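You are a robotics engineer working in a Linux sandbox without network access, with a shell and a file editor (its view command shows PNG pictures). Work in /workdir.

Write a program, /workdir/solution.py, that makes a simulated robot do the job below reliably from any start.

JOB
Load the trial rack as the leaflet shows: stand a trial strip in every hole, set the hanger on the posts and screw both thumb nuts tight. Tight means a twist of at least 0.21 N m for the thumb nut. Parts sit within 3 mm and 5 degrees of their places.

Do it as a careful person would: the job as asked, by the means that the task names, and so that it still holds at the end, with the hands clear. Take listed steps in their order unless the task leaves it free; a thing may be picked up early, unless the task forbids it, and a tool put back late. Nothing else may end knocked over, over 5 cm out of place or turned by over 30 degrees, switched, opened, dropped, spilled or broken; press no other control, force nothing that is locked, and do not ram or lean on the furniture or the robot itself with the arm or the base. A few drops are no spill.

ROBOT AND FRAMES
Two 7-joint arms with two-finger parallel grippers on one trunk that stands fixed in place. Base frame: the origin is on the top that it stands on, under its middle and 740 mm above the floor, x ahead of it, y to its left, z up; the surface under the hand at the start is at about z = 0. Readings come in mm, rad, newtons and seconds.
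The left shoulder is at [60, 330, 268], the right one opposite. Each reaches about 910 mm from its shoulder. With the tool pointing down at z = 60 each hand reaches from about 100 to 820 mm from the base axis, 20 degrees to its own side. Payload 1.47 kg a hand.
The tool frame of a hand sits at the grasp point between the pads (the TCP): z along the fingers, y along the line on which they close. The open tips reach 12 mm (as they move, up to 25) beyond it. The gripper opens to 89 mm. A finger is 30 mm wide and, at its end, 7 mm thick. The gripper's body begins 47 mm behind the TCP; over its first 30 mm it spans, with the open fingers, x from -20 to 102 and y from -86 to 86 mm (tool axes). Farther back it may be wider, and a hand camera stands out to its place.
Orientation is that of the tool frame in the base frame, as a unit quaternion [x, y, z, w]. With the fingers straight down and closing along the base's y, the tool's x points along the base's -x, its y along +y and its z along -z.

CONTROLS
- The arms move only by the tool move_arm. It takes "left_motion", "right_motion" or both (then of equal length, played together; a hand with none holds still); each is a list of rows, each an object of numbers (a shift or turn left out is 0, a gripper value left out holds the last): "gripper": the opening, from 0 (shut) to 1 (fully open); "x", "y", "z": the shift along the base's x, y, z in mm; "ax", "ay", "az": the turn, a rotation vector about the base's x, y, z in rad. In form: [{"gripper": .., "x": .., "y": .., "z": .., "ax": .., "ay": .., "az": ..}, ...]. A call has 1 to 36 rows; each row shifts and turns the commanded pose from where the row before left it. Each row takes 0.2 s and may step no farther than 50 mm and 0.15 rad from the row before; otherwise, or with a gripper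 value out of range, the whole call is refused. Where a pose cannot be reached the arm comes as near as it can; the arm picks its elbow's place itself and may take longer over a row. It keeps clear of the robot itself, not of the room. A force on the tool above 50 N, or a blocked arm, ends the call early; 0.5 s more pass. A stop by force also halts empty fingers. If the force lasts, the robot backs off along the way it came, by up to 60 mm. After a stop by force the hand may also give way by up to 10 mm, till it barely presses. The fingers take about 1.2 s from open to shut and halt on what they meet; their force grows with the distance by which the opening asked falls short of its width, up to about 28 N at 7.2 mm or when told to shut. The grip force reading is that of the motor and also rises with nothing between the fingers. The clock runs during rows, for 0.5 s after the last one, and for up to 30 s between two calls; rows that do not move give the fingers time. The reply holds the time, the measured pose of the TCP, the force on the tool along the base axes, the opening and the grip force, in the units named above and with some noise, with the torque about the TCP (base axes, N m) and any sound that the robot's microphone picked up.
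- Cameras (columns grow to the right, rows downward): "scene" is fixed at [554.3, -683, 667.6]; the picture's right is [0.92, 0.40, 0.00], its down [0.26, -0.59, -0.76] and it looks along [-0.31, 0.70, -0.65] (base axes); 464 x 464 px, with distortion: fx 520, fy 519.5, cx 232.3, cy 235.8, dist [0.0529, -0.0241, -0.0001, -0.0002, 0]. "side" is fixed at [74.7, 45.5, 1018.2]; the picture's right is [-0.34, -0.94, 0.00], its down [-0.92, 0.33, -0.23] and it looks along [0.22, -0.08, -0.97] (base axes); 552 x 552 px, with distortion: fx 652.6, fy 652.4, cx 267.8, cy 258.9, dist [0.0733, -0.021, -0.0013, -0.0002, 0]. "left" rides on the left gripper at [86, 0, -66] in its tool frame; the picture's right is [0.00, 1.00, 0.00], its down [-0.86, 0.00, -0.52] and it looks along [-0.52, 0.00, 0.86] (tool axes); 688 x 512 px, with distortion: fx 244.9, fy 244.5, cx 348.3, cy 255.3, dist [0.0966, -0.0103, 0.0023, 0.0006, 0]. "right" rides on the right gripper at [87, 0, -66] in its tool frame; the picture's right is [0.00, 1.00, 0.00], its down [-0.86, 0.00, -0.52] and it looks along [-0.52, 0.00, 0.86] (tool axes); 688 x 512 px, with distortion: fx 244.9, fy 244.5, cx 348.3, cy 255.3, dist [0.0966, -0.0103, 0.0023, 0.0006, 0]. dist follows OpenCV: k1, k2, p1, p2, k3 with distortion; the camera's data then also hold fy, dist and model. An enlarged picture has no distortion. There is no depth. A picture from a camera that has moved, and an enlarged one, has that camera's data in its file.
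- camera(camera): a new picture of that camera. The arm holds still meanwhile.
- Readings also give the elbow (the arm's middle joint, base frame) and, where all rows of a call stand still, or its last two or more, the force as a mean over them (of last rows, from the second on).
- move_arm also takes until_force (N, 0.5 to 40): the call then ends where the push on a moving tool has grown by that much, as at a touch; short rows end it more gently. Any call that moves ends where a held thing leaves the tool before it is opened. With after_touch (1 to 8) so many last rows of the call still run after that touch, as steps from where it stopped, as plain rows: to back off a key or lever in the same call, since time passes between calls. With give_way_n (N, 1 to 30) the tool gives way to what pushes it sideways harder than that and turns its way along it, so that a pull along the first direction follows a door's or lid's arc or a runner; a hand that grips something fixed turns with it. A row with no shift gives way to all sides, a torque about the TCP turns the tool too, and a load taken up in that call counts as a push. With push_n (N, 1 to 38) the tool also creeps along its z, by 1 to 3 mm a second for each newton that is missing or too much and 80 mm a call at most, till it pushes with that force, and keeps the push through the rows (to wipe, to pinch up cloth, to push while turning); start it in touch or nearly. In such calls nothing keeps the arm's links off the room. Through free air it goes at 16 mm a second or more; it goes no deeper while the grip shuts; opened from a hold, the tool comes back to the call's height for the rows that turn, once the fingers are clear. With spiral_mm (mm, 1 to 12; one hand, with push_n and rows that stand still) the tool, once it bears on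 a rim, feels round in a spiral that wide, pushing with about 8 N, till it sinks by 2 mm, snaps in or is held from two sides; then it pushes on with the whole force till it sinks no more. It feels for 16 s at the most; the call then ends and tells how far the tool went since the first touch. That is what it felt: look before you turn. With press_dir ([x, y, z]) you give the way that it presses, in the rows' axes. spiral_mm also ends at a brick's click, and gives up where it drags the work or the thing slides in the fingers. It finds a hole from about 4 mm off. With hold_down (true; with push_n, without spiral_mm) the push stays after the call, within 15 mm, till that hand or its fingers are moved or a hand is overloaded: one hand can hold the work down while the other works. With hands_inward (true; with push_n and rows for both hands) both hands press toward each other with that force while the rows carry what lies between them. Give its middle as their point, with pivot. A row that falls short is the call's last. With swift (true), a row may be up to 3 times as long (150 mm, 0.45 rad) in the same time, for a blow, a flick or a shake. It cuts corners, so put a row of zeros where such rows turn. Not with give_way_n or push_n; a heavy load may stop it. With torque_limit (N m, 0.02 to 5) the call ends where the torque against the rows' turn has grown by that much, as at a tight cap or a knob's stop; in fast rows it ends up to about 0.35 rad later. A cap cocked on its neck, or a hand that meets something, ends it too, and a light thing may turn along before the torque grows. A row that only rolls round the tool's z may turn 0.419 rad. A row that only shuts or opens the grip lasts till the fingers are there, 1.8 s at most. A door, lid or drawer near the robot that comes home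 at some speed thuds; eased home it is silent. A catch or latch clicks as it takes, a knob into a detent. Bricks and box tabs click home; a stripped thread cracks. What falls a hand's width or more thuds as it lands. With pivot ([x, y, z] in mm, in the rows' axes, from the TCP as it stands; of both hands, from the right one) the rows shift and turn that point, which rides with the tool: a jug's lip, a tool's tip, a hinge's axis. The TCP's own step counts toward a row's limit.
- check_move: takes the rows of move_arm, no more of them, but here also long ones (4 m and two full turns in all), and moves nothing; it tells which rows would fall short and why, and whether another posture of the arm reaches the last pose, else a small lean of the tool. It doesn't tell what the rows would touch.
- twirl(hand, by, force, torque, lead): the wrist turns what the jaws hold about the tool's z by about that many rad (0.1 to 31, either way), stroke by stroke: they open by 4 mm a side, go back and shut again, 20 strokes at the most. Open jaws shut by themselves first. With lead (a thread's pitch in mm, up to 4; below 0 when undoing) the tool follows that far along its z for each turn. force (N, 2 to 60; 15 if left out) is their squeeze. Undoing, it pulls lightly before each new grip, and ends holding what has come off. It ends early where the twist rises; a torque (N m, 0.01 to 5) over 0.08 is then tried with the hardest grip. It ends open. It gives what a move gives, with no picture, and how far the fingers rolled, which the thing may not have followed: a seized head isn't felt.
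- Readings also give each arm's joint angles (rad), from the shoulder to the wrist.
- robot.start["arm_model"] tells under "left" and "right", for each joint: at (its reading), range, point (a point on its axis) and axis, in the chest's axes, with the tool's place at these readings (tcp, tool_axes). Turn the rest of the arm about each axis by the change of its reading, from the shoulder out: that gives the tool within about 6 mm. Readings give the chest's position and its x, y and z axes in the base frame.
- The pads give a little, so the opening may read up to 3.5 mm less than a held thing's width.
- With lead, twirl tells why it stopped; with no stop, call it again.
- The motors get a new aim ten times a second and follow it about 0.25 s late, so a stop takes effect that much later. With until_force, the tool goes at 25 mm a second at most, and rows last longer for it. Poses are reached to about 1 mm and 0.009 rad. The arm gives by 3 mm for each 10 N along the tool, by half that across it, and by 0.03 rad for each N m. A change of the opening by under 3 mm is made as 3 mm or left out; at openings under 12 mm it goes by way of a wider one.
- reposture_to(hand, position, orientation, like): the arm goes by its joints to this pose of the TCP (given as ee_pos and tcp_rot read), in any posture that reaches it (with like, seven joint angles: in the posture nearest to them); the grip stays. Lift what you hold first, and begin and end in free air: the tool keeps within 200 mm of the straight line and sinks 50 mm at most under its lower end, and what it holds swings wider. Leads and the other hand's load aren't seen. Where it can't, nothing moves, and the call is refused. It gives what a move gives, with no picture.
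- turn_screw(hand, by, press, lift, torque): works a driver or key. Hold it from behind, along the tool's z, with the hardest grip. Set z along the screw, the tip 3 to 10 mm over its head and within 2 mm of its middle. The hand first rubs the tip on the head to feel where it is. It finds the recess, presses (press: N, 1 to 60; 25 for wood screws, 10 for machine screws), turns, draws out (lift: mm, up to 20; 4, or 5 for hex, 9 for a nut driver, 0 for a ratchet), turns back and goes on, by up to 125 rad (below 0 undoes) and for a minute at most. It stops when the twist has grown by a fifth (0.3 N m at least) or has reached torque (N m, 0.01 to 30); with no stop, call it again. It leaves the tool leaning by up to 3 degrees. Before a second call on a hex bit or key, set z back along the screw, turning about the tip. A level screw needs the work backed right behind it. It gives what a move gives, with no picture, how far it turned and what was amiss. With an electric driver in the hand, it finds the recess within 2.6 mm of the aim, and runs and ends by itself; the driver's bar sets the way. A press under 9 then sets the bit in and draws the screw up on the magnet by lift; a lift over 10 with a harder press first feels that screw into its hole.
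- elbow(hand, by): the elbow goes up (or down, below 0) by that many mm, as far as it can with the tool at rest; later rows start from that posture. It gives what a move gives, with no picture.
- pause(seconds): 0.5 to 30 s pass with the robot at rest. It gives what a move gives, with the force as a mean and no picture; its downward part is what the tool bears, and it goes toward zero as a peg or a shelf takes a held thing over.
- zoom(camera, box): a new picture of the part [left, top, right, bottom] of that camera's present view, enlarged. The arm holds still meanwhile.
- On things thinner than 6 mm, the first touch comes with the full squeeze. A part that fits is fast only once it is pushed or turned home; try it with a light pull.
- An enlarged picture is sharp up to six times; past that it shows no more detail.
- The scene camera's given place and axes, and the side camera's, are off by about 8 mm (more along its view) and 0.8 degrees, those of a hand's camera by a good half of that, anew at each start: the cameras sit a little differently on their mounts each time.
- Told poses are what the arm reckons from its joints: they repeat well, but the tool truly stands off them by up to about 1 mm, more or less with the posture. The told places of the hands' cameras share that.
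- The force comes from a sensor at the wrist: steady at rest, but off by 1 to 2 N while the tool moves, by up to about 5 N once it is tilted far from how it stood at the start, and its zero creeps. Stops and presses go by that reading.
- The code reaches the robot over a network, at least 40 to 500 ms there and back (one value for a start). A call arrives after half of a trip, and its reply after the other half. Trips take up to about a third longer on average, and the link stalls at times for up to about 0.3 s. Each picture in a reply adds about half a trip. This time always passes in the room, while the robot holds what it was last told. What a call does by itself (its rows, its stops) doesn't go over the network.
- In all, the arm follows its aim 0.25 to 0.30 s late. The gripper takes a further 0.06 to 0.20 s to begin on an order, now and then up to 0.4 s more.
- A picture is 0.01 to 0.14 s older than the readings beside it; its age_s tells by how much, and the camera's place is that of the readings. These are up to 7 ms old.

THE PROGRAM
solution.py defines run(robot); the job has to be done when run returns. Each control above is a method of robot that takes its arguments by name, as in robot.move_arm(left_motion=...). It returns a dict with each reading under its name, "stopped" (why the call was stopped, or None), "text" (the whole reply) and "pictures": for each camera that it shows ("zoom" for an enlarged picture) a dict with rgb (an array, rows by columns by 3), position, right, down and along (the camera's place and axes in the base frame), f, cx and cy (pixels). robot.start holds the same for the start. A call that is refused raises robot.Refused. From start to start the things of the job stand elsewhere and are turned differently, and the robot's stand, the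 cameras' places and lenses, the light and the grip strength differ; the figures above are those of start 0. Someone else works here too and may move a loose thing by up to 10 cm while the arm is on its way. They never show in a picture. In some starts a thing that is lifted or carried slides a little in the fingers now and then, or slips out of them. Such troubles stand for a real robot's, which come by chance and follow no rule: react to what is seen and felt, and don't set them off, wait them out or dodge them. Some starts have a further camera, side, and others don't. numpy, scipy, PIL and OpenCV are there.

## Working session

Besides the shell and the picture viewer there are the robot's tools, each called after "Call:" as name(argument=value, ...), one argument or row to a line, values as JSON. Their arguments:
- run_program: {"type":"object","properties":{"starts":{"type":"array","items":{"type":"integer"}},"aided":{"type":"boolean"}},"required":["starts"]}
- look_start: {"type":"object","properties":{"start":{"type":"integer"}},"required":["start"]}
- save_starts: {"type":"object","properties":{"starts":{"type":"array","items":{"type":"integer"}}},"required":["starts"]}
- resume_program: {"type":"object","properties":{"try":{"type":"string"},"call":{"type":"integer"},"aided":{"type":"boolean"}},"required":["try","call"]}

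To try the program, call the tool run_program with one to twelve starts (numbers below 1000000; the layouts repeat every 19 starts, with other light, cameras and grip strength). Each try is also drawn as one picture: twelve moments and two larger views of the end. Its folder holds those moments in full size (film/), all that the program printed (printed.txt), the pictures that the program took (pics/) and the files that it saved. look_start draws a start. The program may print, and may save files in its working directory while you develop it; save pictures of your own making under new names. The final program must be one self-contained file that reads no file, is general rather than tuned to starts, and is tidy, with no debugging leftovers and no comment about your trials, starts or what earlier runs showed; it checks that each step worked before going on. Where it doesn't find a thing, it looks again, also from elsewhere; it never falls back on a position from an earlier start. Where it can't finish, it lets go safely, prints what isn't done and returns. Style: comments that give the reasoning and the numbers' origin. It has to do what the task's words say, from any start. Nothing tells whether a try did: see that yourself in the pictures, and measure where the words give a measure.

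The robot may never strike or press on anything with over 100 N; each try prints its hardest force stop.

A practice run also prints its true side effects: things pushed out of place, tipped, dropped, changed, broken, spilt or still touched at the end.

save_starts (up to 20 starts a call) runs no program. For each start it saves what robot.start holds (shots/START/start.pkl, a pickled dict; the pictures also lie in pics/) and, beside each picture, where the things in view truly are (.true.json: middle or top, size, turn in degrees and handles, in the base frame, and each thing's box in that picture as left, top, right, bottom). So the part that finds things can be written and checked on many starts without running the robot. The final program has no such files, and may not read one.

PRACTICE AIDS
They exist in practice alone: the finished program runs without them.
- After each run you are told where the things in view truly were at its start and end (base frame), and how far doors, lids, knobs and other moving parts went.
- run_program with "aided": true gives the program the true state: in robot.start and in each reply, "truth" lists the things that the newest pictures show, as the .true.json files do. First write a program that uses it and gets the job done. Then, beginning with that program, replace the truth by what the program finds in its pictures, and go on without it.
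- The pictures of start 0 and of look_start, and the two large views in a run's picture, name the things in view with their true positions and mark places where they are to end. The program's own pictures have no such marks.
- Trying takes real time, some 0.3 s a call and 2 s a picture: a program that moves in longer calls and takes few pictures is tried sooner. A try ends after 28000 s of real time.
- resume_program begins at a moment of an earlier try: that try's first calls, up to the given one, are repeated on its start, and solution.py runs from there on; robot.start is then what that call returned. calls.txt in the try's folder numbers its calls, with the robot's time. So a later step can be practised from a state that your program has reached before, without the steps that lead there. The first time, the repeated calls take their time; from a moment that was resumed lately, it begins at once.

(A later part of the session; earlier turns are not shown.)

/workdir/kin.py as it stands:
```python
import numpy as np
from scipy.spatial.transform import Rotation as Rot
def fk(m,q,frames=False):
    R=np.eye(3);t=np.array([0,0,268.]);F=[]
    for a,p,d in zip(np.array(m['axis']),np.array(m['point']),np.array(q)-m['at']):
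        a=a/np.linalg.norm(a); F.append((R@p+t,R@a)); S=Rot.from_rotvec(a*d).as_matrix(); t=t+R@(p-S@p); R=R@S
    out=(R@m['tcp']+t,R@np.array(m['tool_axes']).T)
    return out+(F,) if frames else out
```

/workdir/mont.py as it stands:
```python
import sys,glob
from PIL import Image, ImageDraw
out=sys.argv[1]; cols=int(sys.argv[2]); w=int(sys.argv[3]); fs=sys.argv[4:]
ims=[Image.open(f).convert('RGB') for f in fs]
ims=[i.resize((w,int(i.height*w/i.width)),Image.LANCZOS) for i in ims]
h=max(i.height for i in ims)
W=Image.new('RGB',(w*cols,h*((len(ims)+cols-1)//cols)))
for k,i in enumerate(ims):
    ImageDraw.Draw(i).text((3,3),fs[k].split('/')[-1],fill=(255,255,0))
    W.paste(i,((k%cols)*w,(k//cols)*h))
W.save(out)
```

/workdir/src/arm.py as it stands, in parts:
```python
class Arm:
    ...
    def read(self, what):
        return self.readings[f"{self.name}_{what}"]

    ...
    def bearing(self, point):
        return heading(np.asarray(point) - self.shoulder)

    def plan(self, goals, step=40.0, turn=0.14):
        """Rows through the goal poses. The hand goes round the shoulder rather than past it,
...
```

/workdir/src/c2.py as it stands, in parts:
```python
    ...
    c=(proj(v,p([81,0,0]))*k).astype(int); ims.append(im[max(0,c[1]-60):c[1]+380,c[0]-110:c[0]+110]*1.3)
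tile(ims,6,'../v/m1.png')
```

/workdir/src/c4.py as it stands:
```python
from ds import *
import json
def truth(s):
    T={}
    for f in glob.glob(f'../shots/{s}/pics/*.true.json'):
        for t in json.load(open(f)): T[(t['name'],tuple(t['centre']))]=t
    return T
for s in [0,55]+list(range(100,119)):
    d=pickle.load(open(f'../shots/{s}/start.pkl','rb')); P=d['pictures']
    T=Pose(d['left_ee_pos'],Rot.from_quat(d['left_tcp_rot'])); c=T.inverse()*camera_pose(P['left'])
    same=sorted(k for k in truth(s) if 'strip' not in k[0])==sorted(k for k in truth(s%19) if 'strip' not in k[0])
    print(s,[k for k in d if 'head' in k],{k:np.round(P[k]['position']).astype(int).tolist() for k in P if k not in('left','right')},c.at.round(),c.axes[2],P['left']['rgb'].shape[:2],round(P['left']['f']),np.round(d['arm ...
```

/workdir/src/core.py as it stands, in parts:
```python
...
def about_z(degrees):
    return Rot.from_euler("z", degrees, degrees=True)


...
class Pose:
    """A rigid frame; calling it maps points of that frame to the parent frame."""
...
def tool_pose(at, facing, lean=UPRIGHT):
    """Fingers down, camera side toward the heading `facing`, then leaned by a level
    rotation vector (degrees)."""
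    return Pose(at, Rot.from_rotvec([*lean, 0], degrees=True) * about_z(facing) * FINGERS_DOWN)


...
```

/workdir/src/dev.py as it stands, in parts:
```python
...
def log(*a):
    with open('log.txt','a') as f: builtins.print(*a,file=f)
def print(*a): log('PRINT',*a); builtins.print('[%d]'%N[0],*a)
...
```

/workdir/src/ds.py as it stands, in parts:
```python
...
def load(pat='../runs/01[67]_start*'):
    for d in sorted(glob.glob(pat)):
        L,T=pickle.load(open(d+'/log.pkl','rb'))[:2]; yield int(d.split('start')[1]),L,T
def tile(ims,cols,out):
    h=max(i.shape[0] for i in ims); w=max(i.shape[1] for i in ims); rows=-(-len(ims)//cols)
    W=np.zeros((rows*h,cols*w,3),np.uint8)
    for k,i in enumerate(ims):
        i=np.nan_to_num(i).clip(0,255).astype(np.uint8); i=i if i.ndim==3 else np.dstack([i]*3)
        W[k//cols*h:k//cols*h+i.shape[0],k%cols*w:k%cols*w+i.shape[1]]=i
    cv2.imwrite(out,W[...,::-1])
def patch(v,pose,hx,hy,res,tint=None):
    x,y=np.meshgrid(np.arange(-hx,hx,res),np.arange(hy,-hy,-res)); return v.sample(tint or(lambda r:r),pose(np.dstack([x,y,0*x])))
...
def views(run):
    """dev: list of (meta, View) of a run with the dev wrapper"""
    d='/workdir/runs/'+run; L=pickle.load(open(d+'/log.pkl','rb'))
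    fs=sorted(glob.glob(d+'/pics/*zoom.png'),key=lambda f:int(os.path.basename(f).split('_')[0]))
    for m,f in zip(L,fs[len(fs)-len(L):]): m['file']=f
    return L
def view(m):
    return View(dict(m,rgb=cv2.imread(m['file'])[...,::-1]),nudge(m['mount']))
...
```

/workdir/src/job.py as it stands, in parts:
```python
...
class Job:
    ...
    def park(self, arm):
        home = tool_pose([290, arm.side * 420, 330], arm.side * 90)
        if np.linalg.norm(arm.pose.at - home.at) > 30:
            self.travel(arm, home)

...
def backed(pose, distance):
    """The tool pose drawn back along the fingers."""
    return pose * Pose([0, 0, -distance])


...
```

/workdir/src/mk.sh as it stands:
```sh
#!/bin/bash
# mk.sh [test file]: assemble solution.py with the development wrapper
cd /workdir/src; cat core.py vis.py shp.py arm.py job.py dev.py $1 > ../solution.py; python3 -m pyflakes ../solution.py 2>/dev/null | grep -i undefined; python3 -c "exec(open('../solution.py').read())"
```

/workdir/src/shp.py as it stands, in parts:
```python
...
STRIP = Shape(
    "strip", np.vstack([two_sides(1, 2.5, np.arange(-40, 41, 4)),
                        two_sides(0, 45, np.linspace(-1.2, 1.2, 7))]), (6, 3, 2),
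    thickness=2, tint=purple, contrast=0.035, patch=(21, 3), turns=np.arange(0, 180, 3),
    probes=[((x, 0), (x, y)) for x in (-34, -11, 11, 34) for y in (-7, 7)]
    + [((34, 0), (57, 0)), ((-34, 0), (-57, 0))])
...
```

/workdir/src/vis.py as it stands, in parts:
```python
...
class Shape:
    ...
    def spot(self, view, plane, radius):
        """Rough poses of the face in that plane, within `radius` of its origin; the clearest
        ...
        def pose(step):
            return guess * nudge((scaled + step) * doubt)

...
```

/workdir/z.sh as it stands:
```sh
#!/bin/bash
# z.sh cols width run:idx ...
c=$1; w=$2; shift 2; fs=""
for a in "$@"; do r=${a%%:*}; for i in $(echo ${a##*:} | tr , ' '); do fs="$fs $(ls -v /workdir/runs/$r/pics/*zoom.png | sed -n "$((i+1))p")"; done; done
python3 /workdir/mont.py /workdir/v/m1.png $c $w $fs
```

View /workdir/v/m1.png

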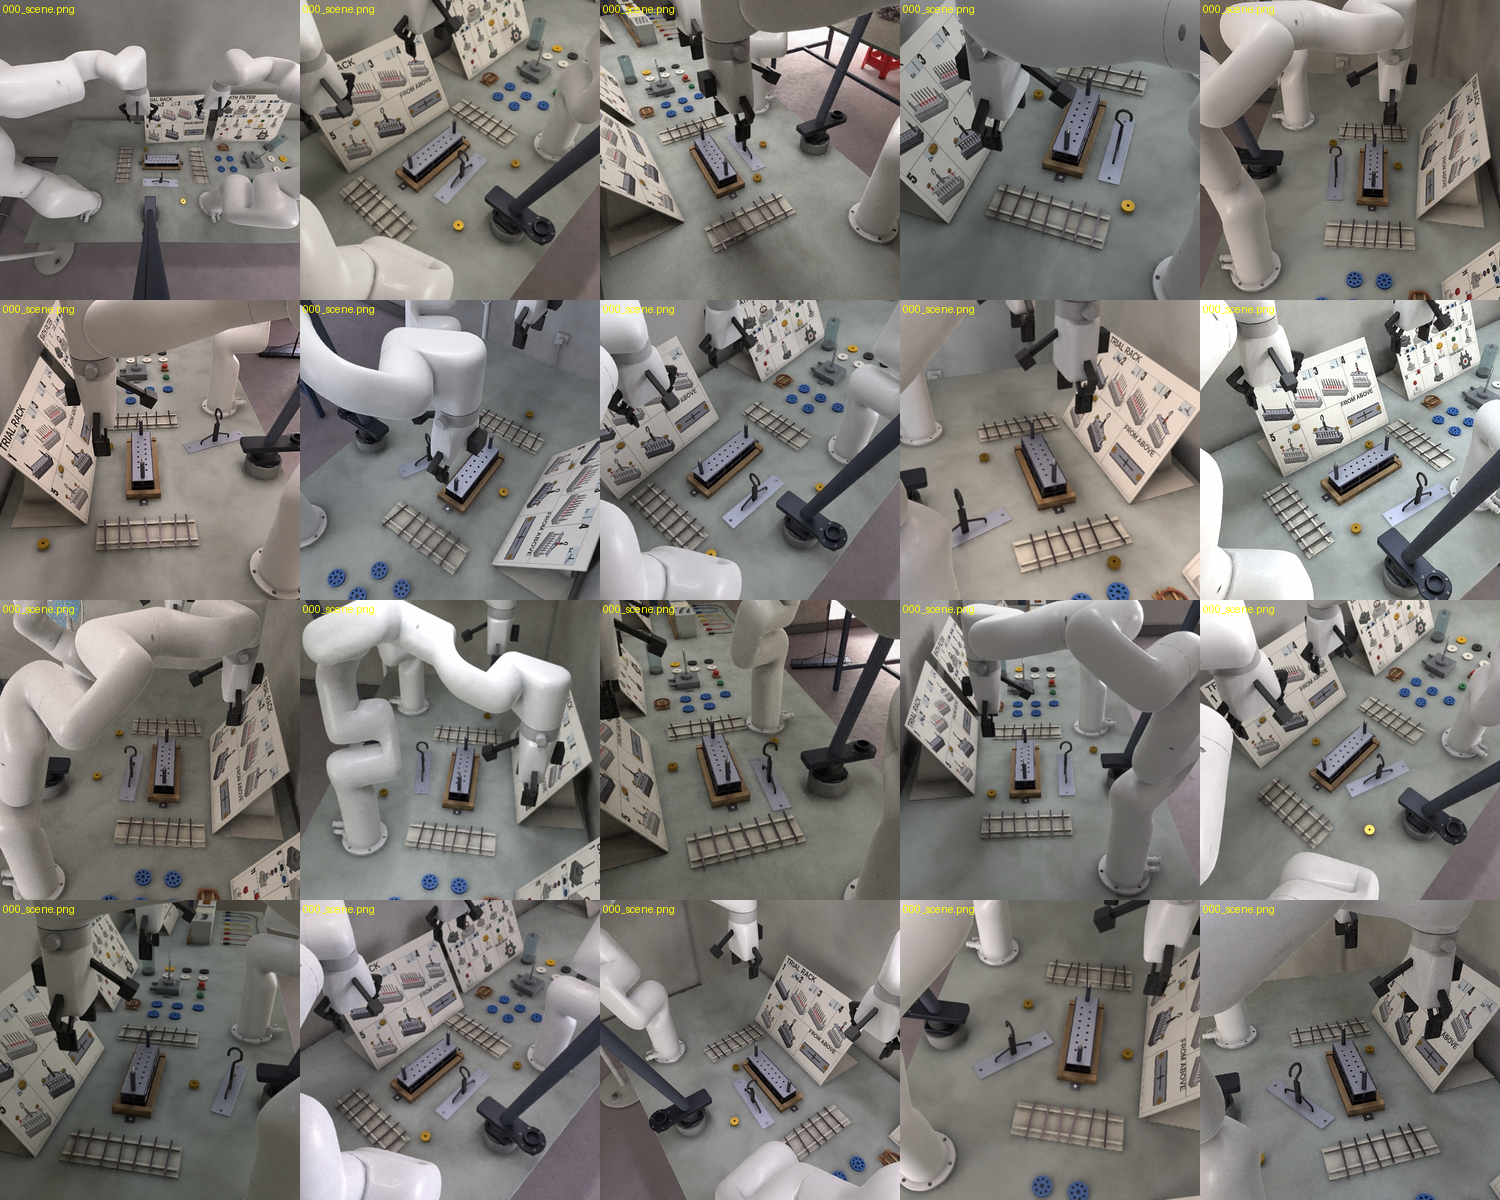

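```bash
cd /workdir/src; sed -i "s/for t in json.load(open(f)):/for t in json.load(open(f))['things']:/" c4.py; python3 c4.py | cut -c1-210
cat > t5.py <<'E'
def test(robot):
    job = Job(robot)
    L,R=job.arms
    for a in job.arms: job.park(a)
    like=[-0.1,-0.8,-0.1,2.4,-0.1,1.5,1.3]
    def rep(a,p,like):
        try: r=robot.r.reposture_to(hand=a.name,position=p.at.tolist(),orientation=p.rot.as_quat().tolist(),like=like)
        except robot.Refused as e: log('REFUSED',e); return False
        t=a.readings['clock']; a.readings.update(r); log('REP',r['clock']-t,a.pose.at,a.read('joint angles'),a.read('elbow'),r['stopped']); return True
    for a in job.arms: log(a.read('joint angles')); rep(a,a.pose,like)
    for a,x,y in ((R,68,-180),(R,69,-217),(R,109,-233),(R,170,-359),(R,40,-147),(L,129,209),(L,183,269)):
        o=a.bearing([x,y,0])
        for slant in (0,10,20,30):
          for f in (0,90,-90):
            p=tool_pose([x,y,30],o+f,slant*about_z(o).apply([0,1,0])[:2])
            t=robot.r.check_move(**{a.name+'_motion':a.plan([backed(p,170),p],100,0.5)})['text']
            log('C',a.name[0],x,y,slant,f,'ok' if 'fall short' not in t else t[t.index('fall short')+12:].replace('\n',' ')[:230])
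E
./mk.sh t5.py
```

```text
0 [] {'scene': [554, -683, 668], 'side': [75, 46, 1018]} [ 87.   1. -67.] [-0.52 -0.    0.86] (512, 688) 245 [ 60. 330.   0.] [425. 184. 287.] True
55 ['head pan, tilt'] {'scene': [-88, 0, 783], 'side': [132, 6, 1030]} [ 88.  -0. -68.] [-0.52 -0.    0.86] (512, 688) 245 [ 60. 330.   0.] [388.  52. 312.] True
100 [] {'scene': [-139, 389, 827], 'side': [-105, -72, 1329]} [ 88.  -1. -67.] [-0.52 -0.    0.86] (512, 688) 245 [ 60. 330.   0.] [421. 192. 284.] True
101 [] {'scene': [561, 542, 660], 'side': [99, 115, 982]} [ 85.  -0. -67.] [-0.52 -0.    0.86] (512, 688) 245 [ 60. 330.   0.] [372. 123. 324.] True
102 [] {'scene': [226, 681, 728], 'side': [-13, -98, 979]} [ 85.   1. -68.] [-0.52  0.    0.86] (512, 688) 245 [ 60. 330.   0.] [418. 283. 282.] True
103 [] {'scene': [333, -912, 896], 'side': [71, -49, 997]} [ 86.  -1. -67.] [-0.52 -0.    0.86] (512, 688) 245 [ 60. 330.   0.] [388. 253. 346.] True
104 [] {'scene': [351, 694, 690], 'side': [12, -792, 468]} [ 85.   1. -68.] [-0.52 -0.    0.86] (512, 688) 245 [ 60. 330.   0.] [430. 171. 288.] True
105 [] {'scene': [580, -367, 810], 'side': [121, 157, 1027]} [ 85.   1. -68.] [-0.52 -0.    0.86] (512, 688) 245 [ 60. 330.   0.] [341. 313. 376.] False
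106 [] {'scene': [-155, 372, 836], 'side': [-84, -272, 1313]} [ 87.  -1. -67.] [-0.52  0.    0.86] (512, 688) 245 [ 60. 330.   0.] [370. 127. 312.] True
107 [] {'scene': [132, -690, 655], 'side': [103, -170, 1007]} [ 86.   1. -68.] [-0.52  0.    0.86] (512, 688) 245 [ 60. 330.   0.] [352. 172. 345.] True
108 [] {'scene': [-208, 308, 784], 'side': [-23, -344, 967]} [ 87.   1. -67.] [-0.52 -0.    0.86] (512, 688) 245 [ 60. 330.   0.] [385.  74. 352.] True
109 [] {'scene': [377, -842, 915], 'side': [85, -118, 980]} [ 85.  -1. -67.] [-0.52  0.    0.86] (512, 688) 245 [ 60. 330.   0.] [366. 353. 376.] True
110 [] {'scene': [383, -998, 919], 'side': [-83, 79, 1019]} [ 86.  -2. -67.] [-0.52  0.    0.86] (512, 688) 245 [ 60. 330.   0.] [377. 107. 340.] True
111 [] {'scene': [375, 589, 601], 'side': [-45, 107, 971]} [ 86.   2. -68.] [-0.52 -0.    0.86] (512, 688) 245 [ 60. 330.   0.] [463.  13. 327.] True
112 [] {'scene': [267, 935, 835], 'side': [154, -863, 466]} [ 87.   0. -65.] [-0.52  0.    0.86] (512, 688) 245 [ 60. 330.   0.] [382.  84. 297.] True
113 [] {'scene': [-68, 367, 862], 'side': [-139, -147, 1304]} [ 85.   1. -67.] [-0.52  0.    0.86] (512, 688) 245 [ 60. 330.   0.] [344. 187. 373.] True
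114 [] {'scene': [192, 711, 624], 'side': [56, 158, 996]} [ 89.   1. -66.] [-0.52  0.    0.86] (512, 688) 245 [ 60. 330.   0.] [416. 204. 302.] True
115 [] {'scene': [-174, 384, 835], 'side': [22, 18, 1371]} [ 86.   2. -68.] [-0.52 -0.    0.86] (512, 688) 245 [ 60. 330.   0.] [371. 126. 310.] True
116 [] {'scene': [-73, -464, 847], 'side': [-126, -18, 1333]} [ 88.   0. -67.] [-0.52 -0.    0.86] (512, 688) 245 [ 60. 330.   0.] [342. 190. 353.] True
117 [] {'scene': [353, -532, 793], 'side': [81, 5, 1002]} [ 87.   1. -67.] [-0.52 -0.    0.86] (512, 688) 245 [ 60. 330.   0.] [379. 265. 292.] True
118 [] {'scene': [151, -652, 650], 'side': [48, 81, 994]} [ 88.  -0. -67.] [-0.52  0.    0.86] (512, 688) 245 [ 60. 330.   0.] [395. 241. 321.] True
```

Call:
run_program(
  starts=[29],
  aided=true,
)

```text
start 29: the program ran to its end; ended at 23 s after 88 calls; force stops 0; side effects: none; picture: runs/023_start29/film.png
truly, at the start (base frame, mm): trial strip middle [248.0, 314.0, 14.0], turned -91.0 degrees; trial strip middle [282.0, 311.0, 14.0], turned -90.0 degrees; trial strip middle [316.0, 312.0, 14.0], turned -89.0 degrees; trial strip middle [350.0, 318.0, 14.0], turned -85.0 degrees; trial strip middle [384.0, 317.0, 14.0], turned -87.0 degrees; trial strip middle [417.0, 309.0, 14.0], turned -88.0 degrees; trial strip middle [452.0, 320.0, 14.0], turned -85.0 degrees; trial strip middle [249.0, -160.0, 14.0], turned -100.0 degrees; trial strip middle [299.0, -158.0, 14.0], turned -93.0 degrees; trial strip middle [333.0, -155.0, 14.0], turned -89.0 degrees; trial strip middle [367.0, -153.0, 14.0], turned -95.0 degrees; trial strip middle [401.0, -153.0, 14.0], turned -95.0 degrees; trial strip middle [435.0, -153.0, 14.0], turned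 -90.0 degrees; rack hanger middle [205.0, 54.0, 66.0], turned 64.0 degrees; thumb nut middle [377.0, 429.0, 7.0], turned 70.0 degrees; thumb nut middle [462.0, 88.0, 7.0], turned -5.0 degrees
truly, at the end (base frame, mm): trial strip middle [248.0, 314.0, 14.0], turned -91.0 degrees; trial strip middle [282.0, 311.0, 14.0], turned -90.0 degrees; trial strip middle [316.0, 312.0, 14.0], turned -89.0 degrees; trial strip middle [350.0, 318.0, 14.0], turned -85.0 degrees; trial strip middle [384.0, 317.0, 14.0], turned -87.0 degrees; trial strip middle [417.0, 309.0, 14.0], turned -88.0 degrees; trial strip middle [452.0, 320.0, 14.0], turned -85.0 degrees; trial strip middle [249.0, -160.0, 14.0], turned -100.0 degrees; trial strip middle [299.0, -158.0, 14.0], turned -93.0 degrees; trial strip middle [333.0, -155.0, 14.0], turned -89.0 degrees; trial strip middle [367.0, -153.0, 14.0], turned -95.0 degrees; trial strip middle [401.0, -153.0, 14.0], turned -95.0 degrees; trial strip middle [435.0, -153.0, 14.0], turned -90.0 degrees; rack hanger middle [205.0, 54.0, 66.0], turned 64.0 degrees; thumb nut middle [377.0, 429.0, 7.0], turned 70.0 degrees; thumb nut middle [462.0, 88.0, 7.0], turned -5.0 degrees
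real 80 s
```

```bash
cd /workdir; grep -E "^(C|REP|REF|\[)" runs/022_start29/log.txt | sed 's/ (1 is at the shoulder)//; s/the arm would meet the robot.s body/BODY/; s/another posture of the arm reaches the last pose/OTHER/' | cut -c1-170
```

```text
grep: runs/022_start29/log.txt: No such file or directory
```

```bash
cd /workdir; grep -E "^(C|REP|REF|\[)" runs/023_start29/log.txt | sed 's/ (1 is at the shoulder)//; s/the arm would meet the robot.s body/BODY/; s/another posture of the arm reaches the last pose/OTHER/; s/row [0-9, ]* (row/(/; s/at its end//; s/short by//' | cut -c1-130
```

```text
[-0.489, -0.805, 0.072, 2.407, 0.054, 1.538, 1.129]
REP 1.1999999999999993 [290.  420.1 328.1] [-0.175, -0.81, -0.127, 2.407, -0.089, 1.541, 1.309] [-115.1, 305.9, 508.1] None
[-0.532, -0.808, 0.098, 2.4, 0.073, 1.545, 1.105]
REP 1.1000000000000014 [ 289.6 -420.5  330.7] [-0.176, -0.812, -0.126, 2.4, -0.089, 1.546, 1.309] [-114.7, -305.0, 507.0] None
C r 68 -180 0 0 ( 9: joint 2, 4 ;  54.0 mm and 0.0 rad; OTHER)
C r 68 -180 0 90 ( 10: BODY;  8.0 mm and 0.122 rad; no clear posture reaches the last pose from here; it does with the tool turned
C r 68 -180 0 -90 ( 5: BODY;  9.0 mm and 0.035 rad; no clear posture reaches the last pose from here; it does with the tool turned
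C r 68 -180 10 0 ok
C r 68 -180 10 90 ok
C r 68 -180 10 -90 ok
C r 68 -180 20 0 ok
C r 68 -180 20 90 ok
C r 68 -180 20 -90 ok
C r 68 -180 30 0 ok
C r 68 -180 30 90 ok
C r 68 -180 30 -90 ok
C r 69 -217 0 0 ( 7: BODY;  16.0 mm and 0.157 rad; no clear posture reaches the last pose from here; it does with the tool turned 
C r 69 -217 0 90 ( 9: BODY;  17.0 mm and 0.262 rad; no clear posture reaches the last pose from here)
C r 69 -217 0 -90 ( 4: BODY;  23.0 mm and 0.105 rad; no clear posture reaches the last pose from here)
C r 69 -217 10 0 ( 9: joint 2, 4 ;  22.0 mm and 0.0 rad; OTHER)
C r 69 -217 10 90 ( 11: BODY;  37.0 mm and 0.0 rad; no clear posture reaches the last pose from here)
C r 69 -217 10 -90 ( 6: BODY;  37.0 mm and 0.0 rad; no clear posture reaches the last pose from here)
C r 69 -217 20 0 ok
C r 69 -217 20 90 ( 12: BODY;  33.0 mm and 0.0 rad; no clear posture reaches the last pose from here; it does with the tool turned
C r 69 -217 20 -90 ( 7: BODY;  36.0 mm and 0.0 rad; no clear posture reaches the last pose from here; it does with the tool turned
C r 69 -217 30 0 ok
C r 69 -217 30 90 ( 12: BODY;  15.0 mm and 0.0 rad; no clear posture reaches the last pose from here; it does with the tool turned
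C r 69 -217 30 -90 ( 7: BODY;  15.0 mm and 0.0 rad; no clear posture reaches the last pose from here; it does with the tool turned
C r 109 -233 0 0 ( 6: BODY;  24.0 mm and 0.262 rad; no clear posture reaches the last pose from here; it does with the tool turned
C r 109 -233 0 90 ( 8: BODY;  17.0 mm and 0.279 rad; no clear posture reaches the last pose from here)
C r 109 -233 0 -90 ( 4: BODY;  15.0 mm and 0.052 rad; no clear posture reaches the last pose from here)
C r 109 -233 10 0 ( 8: joint 2, 4 ;  30.0 mm and 0.0 rad; OTHER)
C r 109 -233 10 90 ( 10: BODY;  84.0 mm and 0.0 rad; no clear posture reaches the last pose from here)
C r 109 -233 10 -90 ( 5: BODY;  82.0 mm and 0.0 rad; no clear posture reaches the last pose from here)
C r 109 -233 20 0 ok
C r 109 -233 20 90 ( 11: BODY;  56.0 mm and 0.0 rad; no clear posture reaches the last pose from here)
C r 109 -233 20 -90 ( 6: BODY;  56.0 mm and 0.0 rad; no clear posture reaches the last pose from here)
C r 109 -233 30 0 ok
C r 109 -233 30 90 ( 11: BODY;  37.0 mm and 0.0 rad; no clear posture reaches the last pose from here)
C r 109 -233 30 -90 ( 6: BODY;  37.0 mm and 0.0 rad; no clear posture reaches the last pose from here)
C r 170 -359 0 0 ( 3: BODY;  19.0 mm and 0.14 rad; no clear posture reaches the last pose from here; it does with the tool turned 
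C r 170 -359 0 90 ( 5: BODY;  4.0 mm and 0.052 rad; no clear posture reaches the last pose from here)
C r 170 -359 0 -90 ( 2: BODY;  50.0 mm and 0.07 rad; no clear posture reaches the last pose from here)
C r 170 -359 10 0 ( 5: joint 2, 4 ;  22.0 mm and 0.0 rad; OTHER)
C r 170 -359 10 90 ( 7: BODY;  37.0 mm and 0.0 rad; no clear posture reaches the last pose from here)
C r 170 -359 10 -90 ( 3: BODY;  37.0 mm and 0.0 rad; no clear posture reaches the last pose from here)
C r 170 -359 20 0 ok
C r 170 -359 20 90 ( 8: BODY;  60.0 mm and 0.0 rad; no clear posture reaches the last pose from here)
C r 170 -359 20 -90 ( 4: BODY;  60.0 mm and 0.0 rad; no clear posture reaches the last pose from here)
C r 170 -359 30 0 ok
C r 170 -359 30 90 ( 8: BODY;  43.0 mm and 0.0 rad; no clear posture reaches the last pose from here)
C r 170 -359 30 -90 ( 4: BODY;  43.0 mm and 0.0 rad; no clear posture reaches the last pose from here)
C r 40 -147 0 0 ok
C r 40 -147 0 90 ok
C r 40 -147 0 -90 ok
C r 40 -147 10 0 ok
C r 40 -147 10 90 ok
C r 40 -147 10 -90 ok
C r 40 -147 20 0 ( 9: BODY;  62.0 mm and 0.0 rad; no clear posture reaches the last pose from here; it does with the tool turned b
C r 40 -147 20 90 ok
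C r 40 -147 20 -90 ok
C r 40 -147 30 0 ( 7: BODY;  8.0 mm and 0.052 rad; no clear posture reaches the last pose from here; it does with the tool turned 
C r 40 -147 30 90 ( 9: BODY;  4.0 mm and 0.035 rad; no clear posture reaches the last pose from here; it does with the tool turned
C r 40 -147 30 -90 ( 6: BODY;  9.0 mm and 0.035 rad; no clear posture reaches the last pose from here; it does with the tool turne
C l 129 209 0 0 ( 8: joint 2, 4 ;  70.0 mm and 0.0 rad; OTHER)
C l 129 209 0 90 ( 4: BODY;  38.0 mm and 0.157 rad; no clear posture reaches the last pose from here; it does with the tool turned
C l 129 209 0 -90 ( 9: BODY;  22.0 mm and 0.332 rad; no clear posture reaches the last pose from here; it does with the tool turne
C l 129 209 10 0 ok
C l 129 209 10 90 ( 6: BODY;  5.0 mm and 0.0 rad; no clear posture reaches the last pose from here; it does with the tool turned b
C l 129 209 10 -90 ( 11: BODY;  4.0 mm and 0.0 rad; no clear posture reaches the last pose from here; it does with the tool turned
C l 129 209 20 0 ok
C l 129 209 20 90 ok
C l 129 209 20 -90 ok
C l 129 209 30 0 ok
C l 129 209 30 90 ok
C l 129 209 30 -90 ok
C l 183 269 0 0 ( 7: joint 2, 4 ;  72.0 mm and 0.0 rad; OTHER)
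C l 183 269 0 90 ( 3: BODY;  29.0 mm and 0.07 rad; no clear posture reaches the last pose from here; it does with the tool turned 
C l 183 269 0 -90 ( 8: BODY;  17.0 mm and 0.314 rad; no clear posture reaches the last pose from here; it does with the tool turne
C l 183 269 10 0 ok
C l 183 269 10 90 ( 5: BODY;  48.0 mm and 0.0 rad; no clear posture reaches the last pose from here; it does with the tool turned 
C l 183 269 10 -90 ( 10: BODY;  37.0 mm and 0.0 rad; no clear posture reaches the last pose from here; it does with the tool turne
C l 183 269 20 0 ok
C l 183 269 20 90 ( 5: BODY;  5.0 mm and 0.0 rad; no clear posture reaches the last pose from here; it does with the tool turned b
C l 183 269 20 -90 ( 10: BODY;  5.0 mm and 0.0 rad; no clear posture reaches the last pose from here; it does with the tool turned
C l 183 269 30 0 ok
C l 183 269 30 90 ok
C l 183 269 30 -90 ok
```

```bash
cd /workdir; sed -n '/^20[0-9] /,/^283 /p' runs/020_start54/log.txt | grep -E "check|pick_up" | grep -v "rest<" | sed 's/ (1 is at the shoulder)//; s/the arm would meet the robot.s body/BODY/; s/another posture of the arm reaches the last pose/OTHER/; s/right hand would fall short//; s/at its end//; s/short by//' | cut -c1-140; python3 - <<'E'
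import pickle,numpy as np
np.set_printoptions(precision=3,suppress=True,linewidth=200)
from kin import fk
M=pickle.load(open('/workdir/shots/0/start.pkl','rb'))['arm_model']
for n in M:
    t,R,F=fk(M[n],np.zeros(7),True); print(n,t,R.T.round(2).tolist())
    for p,a in F: print('  ',p.round(),a.round(2))
E
```

```text
206 357 L move<travel<park<pick_up<stand_strip [289.5 419.6 328.9] 90.1 [-0.2 -0.2] F 0.0 -0.2 -0.2 Tz 0.0 op 12.9 q7 1.796 
207 check right : row 4 (row 4: joint 2, 4 ;  69.0 mm and 0.0 rad; no clear posture reaches the last pose from here; i
208 check right : row 9 (row 9: joint 2, 4 ;  68.0 mm and 0.0 rad; no clear posture reaches the last pose from here; i
209 check right ok
210 359 R move<travel<pick_up<stand_strip [ 245.9 -366.7  192. ] -93.2 [ 2.7 14.7] F 0.0 -0.1 0.2 Tz -0.02 op 20.1 q7 2.058 
212 ZOOM 37 right look<find_near<pick_up<stand_strip
213 362 R move<pick_up<stand_strip [ 218.4 -360.2   83.8] -93.1 [ 3.2 14.9] F -0.2 -0.2 0.1 Tz -0.02 op 20.1 q7 2.051 
215 ZOOM 38 right look<pick_up<stand_strip
216 365 R move<pick_up<stand_strip [ 216.8 -358.7   79.8] -93.0 [ 3.1 14.8] F -0.2 -0.2 0.1 Tz -0.02 op 20.1 q7 2.054 
217 368 R feel<pick_up<stand_strip [ 204.4 -356.9   33.8] -93.1 [ 2.7 14.5] F -0.4 0.3 1.4 Tz -0.01 op 20.1 q7 2.065 STOP stopped in row 10 
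218 369 R grip<pick_up<stand_strip [ 204.4 -356.9   33.7] -93.1 [ 2.7 14.5] F 0.1 0.0 0.1 Tz -0.01 op 4.9 q7 2.065 
219 371 R move<bring_out<pick_up<stand_strip [ 294.9 -357.5   58.2] -93.1 [ 2.7 14.5] F -0.1 0.1 0.1 Tz -0.01 op 4.9 q7 2.07 
220 374 R sink<bring_out<pick_up<stand_strip [ 294.6 -357.7   33.5] -93.1 [ 2.7 14.5] F -0.1 -0.3 0.5 Tz -0.02 op 4.9 q7 2.063 STOP stopped 
222 377 R grip<bring_out<pick_up<stand_strip [ 294.6 -357.6   33.8] -93.1 [ 2.7 14.5] F -0.8 -0.1 1.1 Tz -0.03 op 19.8 q7 2.063 
223 378 R move<bring_out<pick_up<stand_strip [ 309.5 -359.8   92.2] -93.0 [ 2.8 14.2] F 0.0 -0.1 -0.1 Tz -0.02 op 20.1 q7 2.047 
224 check right ok
225 380 R move<travel<pick_up<pick_up<stand_strip [ 288.8 -356.5  201.6] -92.8 [-0.3  0.3] F 0.1 -0.3 -0.5 Tz -0.02 op 20.1 q7 2.128 
227 ZOOM 39 right look<find_near<pick_up<pick_up<stand_strip
228 383 R move<pick_up<pick_up<stand_strip [ 289.8 -356.4   86.4] -92.7 [-0.2  0.1] F 0.4 -0.3 -0.1 Tz -0.02 op 20.1 q7 2.166 
230 ZOOM 40 right look<pick_up<pick_up<stand_strip
231 386 R move<pick_up<pick_up<stand_strip [ 290.8 -357.5   83.3] -92.8 [ 0.5 -0.2] F 0.3 -0.4 -0.3 Tz -0.01 op 20.1 q7 2.154 
232 389 R feel<pick_up<pick_up<stand_strip [ 290.4 -356.5   32. ] -93.2 [-0.2 -0.1] F 0.5 -0.3 0.0 Tz -0.01 op 20.1 q7 2.246 
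233 391 R grip<pick_up<pick_up<stand_strip [ 290.4 -356.5   32. ] -93.2 [-0.2 -0.1] F 0.3 -0.3 -0.2 Tz -0.01 op 4.6 q7 2.246 
261 442 L move<travel<park<pick_up<stand_strip [289.  419.7 329.7] 89.7 [ 0.2 -0.2] F 0.0 -0.1 0.2 Tz 0.01 op 12.9 q7 1.885 
262 check right : row 4 (row 4: BODY;  16.0 mm and 0.0 rad; no clear posture reaches the last pose from here; it does wi
263 check right : row 9 (row 9: BODY;  16.0 mm and 0.0 rad; no clear posture reaches the last pose from here; it does wi
264 check right : row 4 (row 4: BODY;  42.0 mm and 0.0 rad; no clear posture reaches the last pose from here; it does wi
265 check right : row 9 (row 9: BODY;  41.0 mm and 0.0 rad; no clear posture reaches the last pose from here; it does wi
266 check right ok
267 444 R move<travel<pick_up<stand_strip [ 246.6 -379.   181. ] -93.3 [ 6.3 24.2] F -0.7 0.1 0.0 Tz -0.01 op 20.1 q7 1.944 
269 ZOOM 44 right look<find_near<pick_up<stand_strip
270 448 R move<travel<park<pick_up<stand_strip [ 290.2 -420.4  331. ] -89.8 [-0.   0.2] F 0.2 -0.6 -0.2 Tz -0.02 op 20.1 q7 1.878 
271 check left ok
272 451 L move<travel<pick_up<stand_strip [353.5 122.3 198.4] 96.0 [0.3 0. ] F 0.2 0.0 -0.2 Tz 0.0 op 20.1 q7 2.47 
274 ZOOM 45 left look<find_near<pick_up<stand_strip
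275 454 L move<pick_up<stand_strip [353.3 121.   86.5] 95.2 [-0.2 -0. ] F 0.0 0.0 0.0 Tz 0.01 op 20.1 q7 2.36 
277 ZOOM 46 left look<pick_up<stand_strip
278 457 L move<pick_up<stand_strip [352.8 120.5  82.3] 94.6 [ 0. -0.] F 0.2 0.2 0.2 Tz 0.01 op 20.1 q7 2.349 
279 460 L feel<pick_up<stand_strip [353.8 120.   32. ] 95.2 [ 0. -0.] F -0.2 0.0 0.1 Tz 0.0 op 20.1 q7 2.218 
280 461 L grip<pick_up<stand_strip [353.8 120.   32. ] 95.2 [ 0. -0.] F -0.1 0.0 -0.1 Tz 0.0 op 4.6 q7 2.218 
left [ -41.013  329.95  1150.206] [[-1.0, 0.0, 0.0], [-0.0, -1.0, -0.0], [0.0, -0.0, 1.0]]
   [ 60. 330. 268.] [ 0.  0. -1.]
   [ 60. 330. 268.] [-0.  1.  0.]
   [ 60. 330. 561.] [ 0.  0. -1.]
   [112. 330. 561.] [0. 1. 0.]
   [ 35. 330. 903.] [-0.  0. -1.]
   [ 35. 330. 903.] [0. 1. 0.]
   [ -41.  330. 1000.] [-0.  0. -1.]
right [ -41.088 -330.002 1150.394] [[-1.0, -0.0, -0.0], [0.0, -1.0, -0.0], [-0.0, -0.0, 1.0]]
   [  60. -330.  268.] [0. 0. 1.]
   [  60. -330.  268.] [-0.  1.  0.]
   [  60. -330.  561.] [-0.  0.  1.]
   [ 112. -330.  561.] [-0.  1. -0.]
   [  35. -330.  904.] [-0.  0.  1.]
   [  35. -330.  904.] [-0.  1.  0.]
   [ -41. -330. 1001.] [-0. -0.  1.]
```

```bash
cd /workdir; ./z.sh 3 500 020_start54:44,37,38,39,18,47 020_start55:28 020_start38:86,91
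```

```text
(no output)
```

View /workdir/v/m1.png

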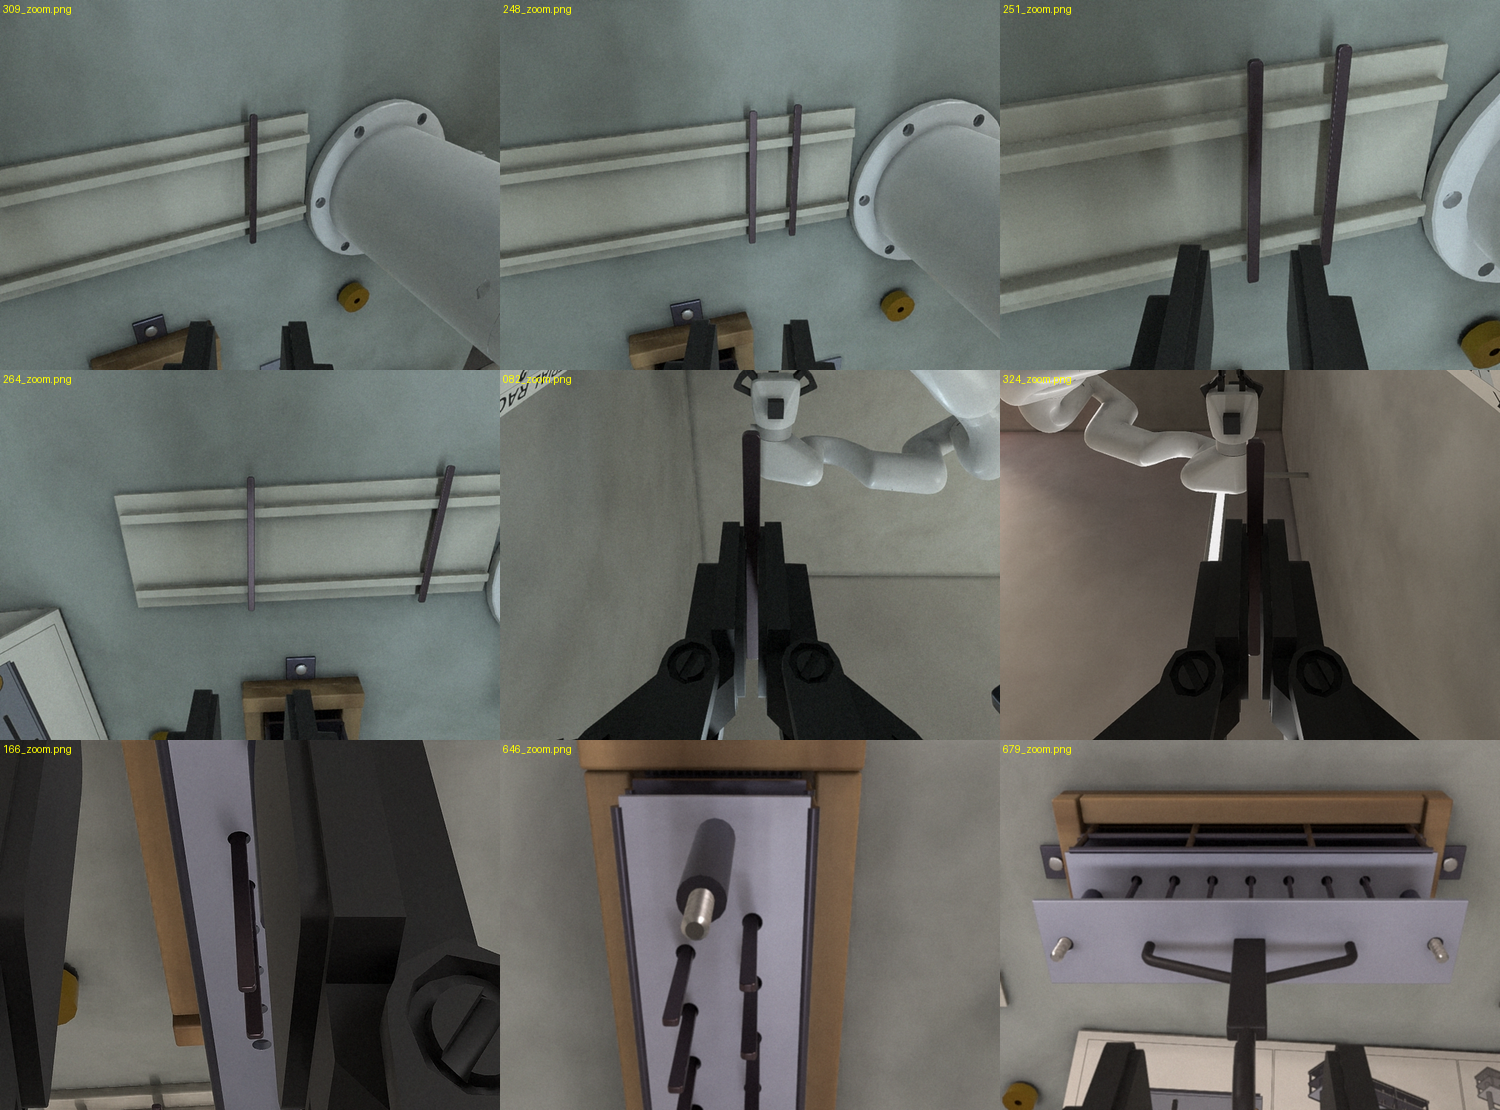

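```bash
cd /workdir/src; grep -m1 "leads strip" ../runs/020_start54/log.txt; cat > c5.py <<'E'
from ds import *
m=views('020_start54')[44]; v=view(m)
t=[t for t in m['truth'] if abs(t['centre'][0]-170)<5][0]; print(t['centre'],t['yaw'],t.get('size'))
P=Pose(np.array(t['centre'])+[0,0,1],about_z(t['yaw']))
a=patch(v,P,70,15,.125); b=patch(v,P,70,15,.125,purple)
tile([a*1.5,(b-np.nanmedian(b))*800+100],1,'../v/m1.png')
print(np.nanmean(b[:,300:800],1)[::8]-np.nanmedian(b))
for z in (10,14): print([p.at for p in STRIP.spot(v,Pose([170,-359,z]),120)])
E
python3 c5.py
```

```text
      leads strip [[356, -352, 10], [302, -351, 10], [268, -351, 10], [238, -353, 10], [199, -357, 10], [169, -359, 10], [353, 122, 10], [319, 112, 10], [284, 119, 10], [250, 119, 10], [216, 113, 10], [181, 112, 10], [146, 117, 10]]
[170.0, -359.0, 14.0] -92.0 [90.0, 5.0, 2.0]
[ 0.    0.    0.    0.    0.    0.    0.    0.   -0.01 -0.    0.    0.03  0.1   0.13  0.13  0.12  0.05  0.01  0.    0.    0.    0.    0.    0.    0.    0.    0.    0.
  0.    0.  ]
[array([ 169.16, -355.95,   10.  ])]
[array([ 171.05, -358.05,   14.  ])]
```

View /workdir/v/m1.png

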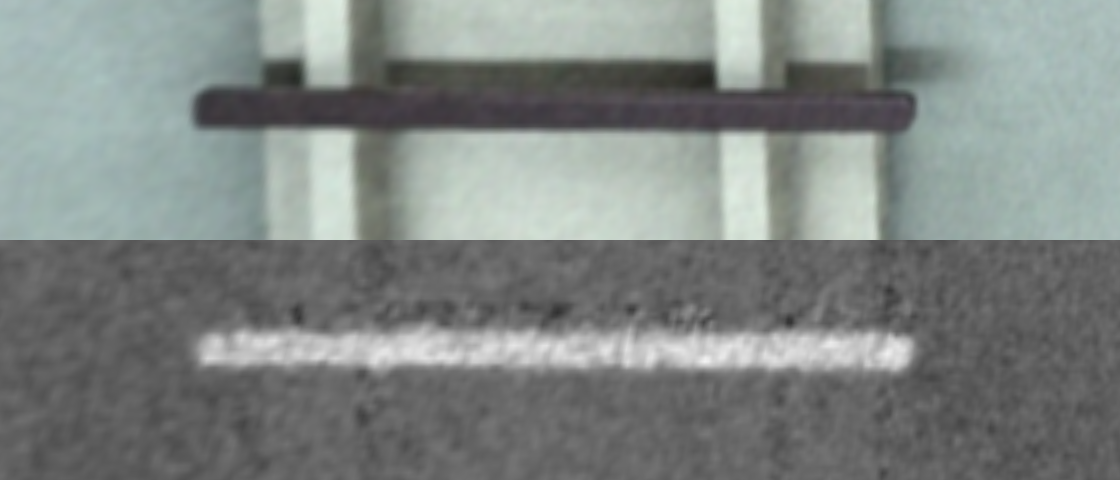

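```bash
cd /workdir; grep -A1 "^269 " runs/020_start54/log.txt; grep -E "^[0-9]+ [0-9]+ R " runs/020_start38/log.txt | grep -v -E "rest<|grip<|calibr|overv" | sed -n 2,40p | sed -E 's/<stand_strip//; s/ F .* q7/ q7/' | cut -c1-110; echo;  grep -E "^[0-9]+ [0-9]+ R " runs/020_start55/log.txt | grep -v -E "rest<|grip<|calibr|overv" | sed -n 2,20p | sed -E 's/<stand_strip//; s/ F .* q7/ q7/; s/head.*//' | cut -c1-110
```

```text
269 ZOOM 44 right look<find_near<pick_up<stand_strip
      fit strip [ 169.51 -355.95   10.79] yaw 87.5 d [-0.3  -0.89  0.79  0.    0.    0.53] share 0.64
55 93 R move<travel<pick_up [ 455.5 -251.1  199.8] -87.1 [-0.2 -0.2] q7 1.731 
58 96 R move<pick_up [ 454.4 -251.9   86.8] -87.2 [ 0. -0.] q7 1.717 
61 98 R move<pick_up [ 454.5 -251.8   82.4] -87.7 [-0.   0.2] q7 1.724 
62 101 R feel<pick_up [ 454.8 -252.1   33. ] -87.2 [-0.   0.2] q7 1.705 
64 107 R move<hand_over [ 330.2 -209.1  199.9] -89.7 [89.9  0.2] q7 0.581 
71 118 R move<hand_over [ 329.9 -270.   199.7] -89.9 [89.9 -0.2] q7 0.628 
72 122 R move<travel<park [ 290.6 -419.5  330.3] -90.5 [ 0. -0.] q7 1.445 
98 161 R move<travel<pick_up [ 402.6 -252.7  199.8] -96.2 [ 0.2 -0. ] q7 1.88 
101 164 R move<pick_up [ 400.3 -251.4   86. ] -94.5 [ 0. -0.] q7 1.864 
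104 166 R move<pick_up [ 401.4 -251.    82.9] -94.9 [ 0. -0.] q7 1.874 
105 169 R feel<pick_up [ 401.4 -251.2   32.6] -94.9 [-0.  -0.2] q7 1.89 
107 174 R move<hand_over [ 330.4 -210.   200.4] -89.7 [89.7  0.6] q7 0.496 
114 186 R move<hand_over [ 330.7 -269.9  200.1] -89.9 [89.6  0.4] q7 0.557 
115 189 R move<travel<park [ 290.2 -419.8  330.2] -90.2 [ 0.1 -0.1] q7 0.34 
136 219 R move<travel<pick_up [ 368.7 -254.8  197.9] -95.8 [-0.2 -0.1] q7 0.878 
139 222 R move<pick_up [ 369.  -253.5   87.6] -97.2 [0.2 0.3] q7 1.068 
142 224 R move<pick_up [ 368.7 -253.5   82.9] -97.2 [-0.2  0. ] q7 1.072 
143 227 R feel<pick_up [ 369.3 -253.5   32.6] -97.3 [0.3 0.2] q7 1.021 
145 233 R move<hand_over [ 330.4 -210.   200.7] -90.1 [89.9 -0.3] q7 0.375 
152 244 R move<hand_over [ 329.6 -270.2  200.5] -90.2 [89.8 -0.4] q7 0.4 
153 248 R move<travel<park [ 290.  -420.7  329.3] -89.8 [0.1 0.2] q7 0.628 
182 287 R move<travel<pick_up [ 333.8 -255.1  198.8] -90.0 [-0.2 -0.2] q7 1.045 
185 290 R move<pick_up [ 333.3 -253.5   88. ] -89.5 [0.1 0.2] q7 1.002 
188 292 R move<pick_up [ 333.5 -253.    83.1] -89.0 [0.1 0.1] q7 0.991 
189 294 R feel<pick_up [ 333.7 -252.4   33.3] -89.0 [-0.4 -0.1] q7 0.942 
191 301 R move<hand_over [ 330.1 -209.   200.7] -90.1 [89.9 -0.4] q7 0.372 
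198 312 R move<hand_over [ 329.2 -269.7  200.4] -90.2 [90.  -0.5] q7 0.382 
199 316 R move<travel<park [ 291.4 -420.   329.3] -89.9 [0.2 0.2] q7 0.665 
230 356 R move<travel<pick_up [ 299.2 -258.   199.4] -92.8 [-0.1 -0.2] q7 1.103 
233 358 R move<pick_up [ 299.4 -256.5   87.3] -93.5 [-0.1  0.1] q7 1.084 
236 360 R move<pick_up [ 299.4 -256.7   83.3] -93.6 [ 0. -0.] q7 1.082 
237 363 R feel<pick_up [ 299.8 -256.1   32.8] -93.5 [-0.1  0.1] q7 1.031 
239 369 R move<hand_over [ 330.1 -210.   200.6] -90.2 [90.2  0.2] q7 0.382 
246 381 R move<hand_over [ 330.6 -269.2  201.4] -90.1 [90.1  0.3] q7 0.401 
247 384 R move<travel<park [ 289.6 -420.6  330. ] -90.2 [0.2 0.1] q7 0.644 
268 412 R move<travel<pick_up [ 264.2 -260.1  199. ] -90.3 [0.  0.2] q7 1.059 
271 414 R move<pick_up [ 264.  -257.3   87.3] -90.3 [-0.2 -0.1] q7 1.077 
274 416 R move<pick_up [ 264.9 -258.6   83.2] -90.3 [ 0.2 -0. ] q7 1.063 
275 419 R feel<pick_up [ 263.  -258.4   32.9] -90.8 [ 0.2 -0. ] q7 1.047 

55 113 R move<travel<pick_up [ 385.4 -297.   198.6] -89.9 [-0.   0.2] q7 1.637  
58 117 R move<pick_up [ 384.6 -301.9   88.1] -89.8 [-0.1  0.1] q7 1.634  
61 120 R move<pick_up [ 384.4 -302.1   82.8] -89.5 [-0.1 -0.1] q7 1.627  
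62 123 R feel<pick_up [ 384.7 -302.    33. ] -90.0 [ 0.3 -0. ] q7 1.632  
64 129 R move<hand_over [ 330.7 -261.   200.7] -90.3 [89.7 -0.9] q7 0.269  
71 143 R move<hand_over [ 329.5 -320.7  200. ] -90.2 [89.9 -0.6] q7 0.164  
72 147 R move<travel<park [ 290.1 -420.3  330. ] -90.2 [-0.2 -0.1] q7 1.415  
88 179 R move<travel<pick_up [ 351.6 -295.2  198.3] -96.0 [-0.1  0.1] q7 1.777  
91 183 R move<pick_up [ 350.8 -302.5   89.1] -94.7 [-0.1  0.1] q7 1.747  
94 186 R move<pick_up [ 351.1 -302.3   82.7] -94.8 [-0.2  0. ] q7 1.749  
95 189 R feel<pick_up [ 349.6 -302.4   32.7] -94.3 [ 0.3 -0. ] q7 1.721  
97 196 R move<hand_over [ 330.4 -260.8  199.4] -90.1 [90.1 -0.4] q7 0.215  
104 210 R move<hand_over [ 329.2 -320.5  199.6] -90.2 [90.  -0.4] q7 0.126  
105 214 R move<travel<park [ 290.6 -420.1  331.2] -89.9 [0.2 0.3] q7 0.375  
125 251 R move<travel<pick_up [ 317.4 -297.5  198.8] -96.2 [0.1 0.1] q7 0.812  
128 255 R move<pick_up [ 317.4 -298.1  197.3] -96.2 [0.1 0.1] q7 0.81  
131 258 R move<pick_up [ 317.4 -298.1  197.4] -96.2 [0.1 0.1] q7 0.81  
132 259 R feel<pick_up [ 317.4 -298.1  197.4] -96.2 [0.1 0.1] q7 0.81  
135 264 R move<travel<strip_stands [ 317.4 -298.1  197.3] -96.2 [0.1 0.1] q7 0.81  
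```

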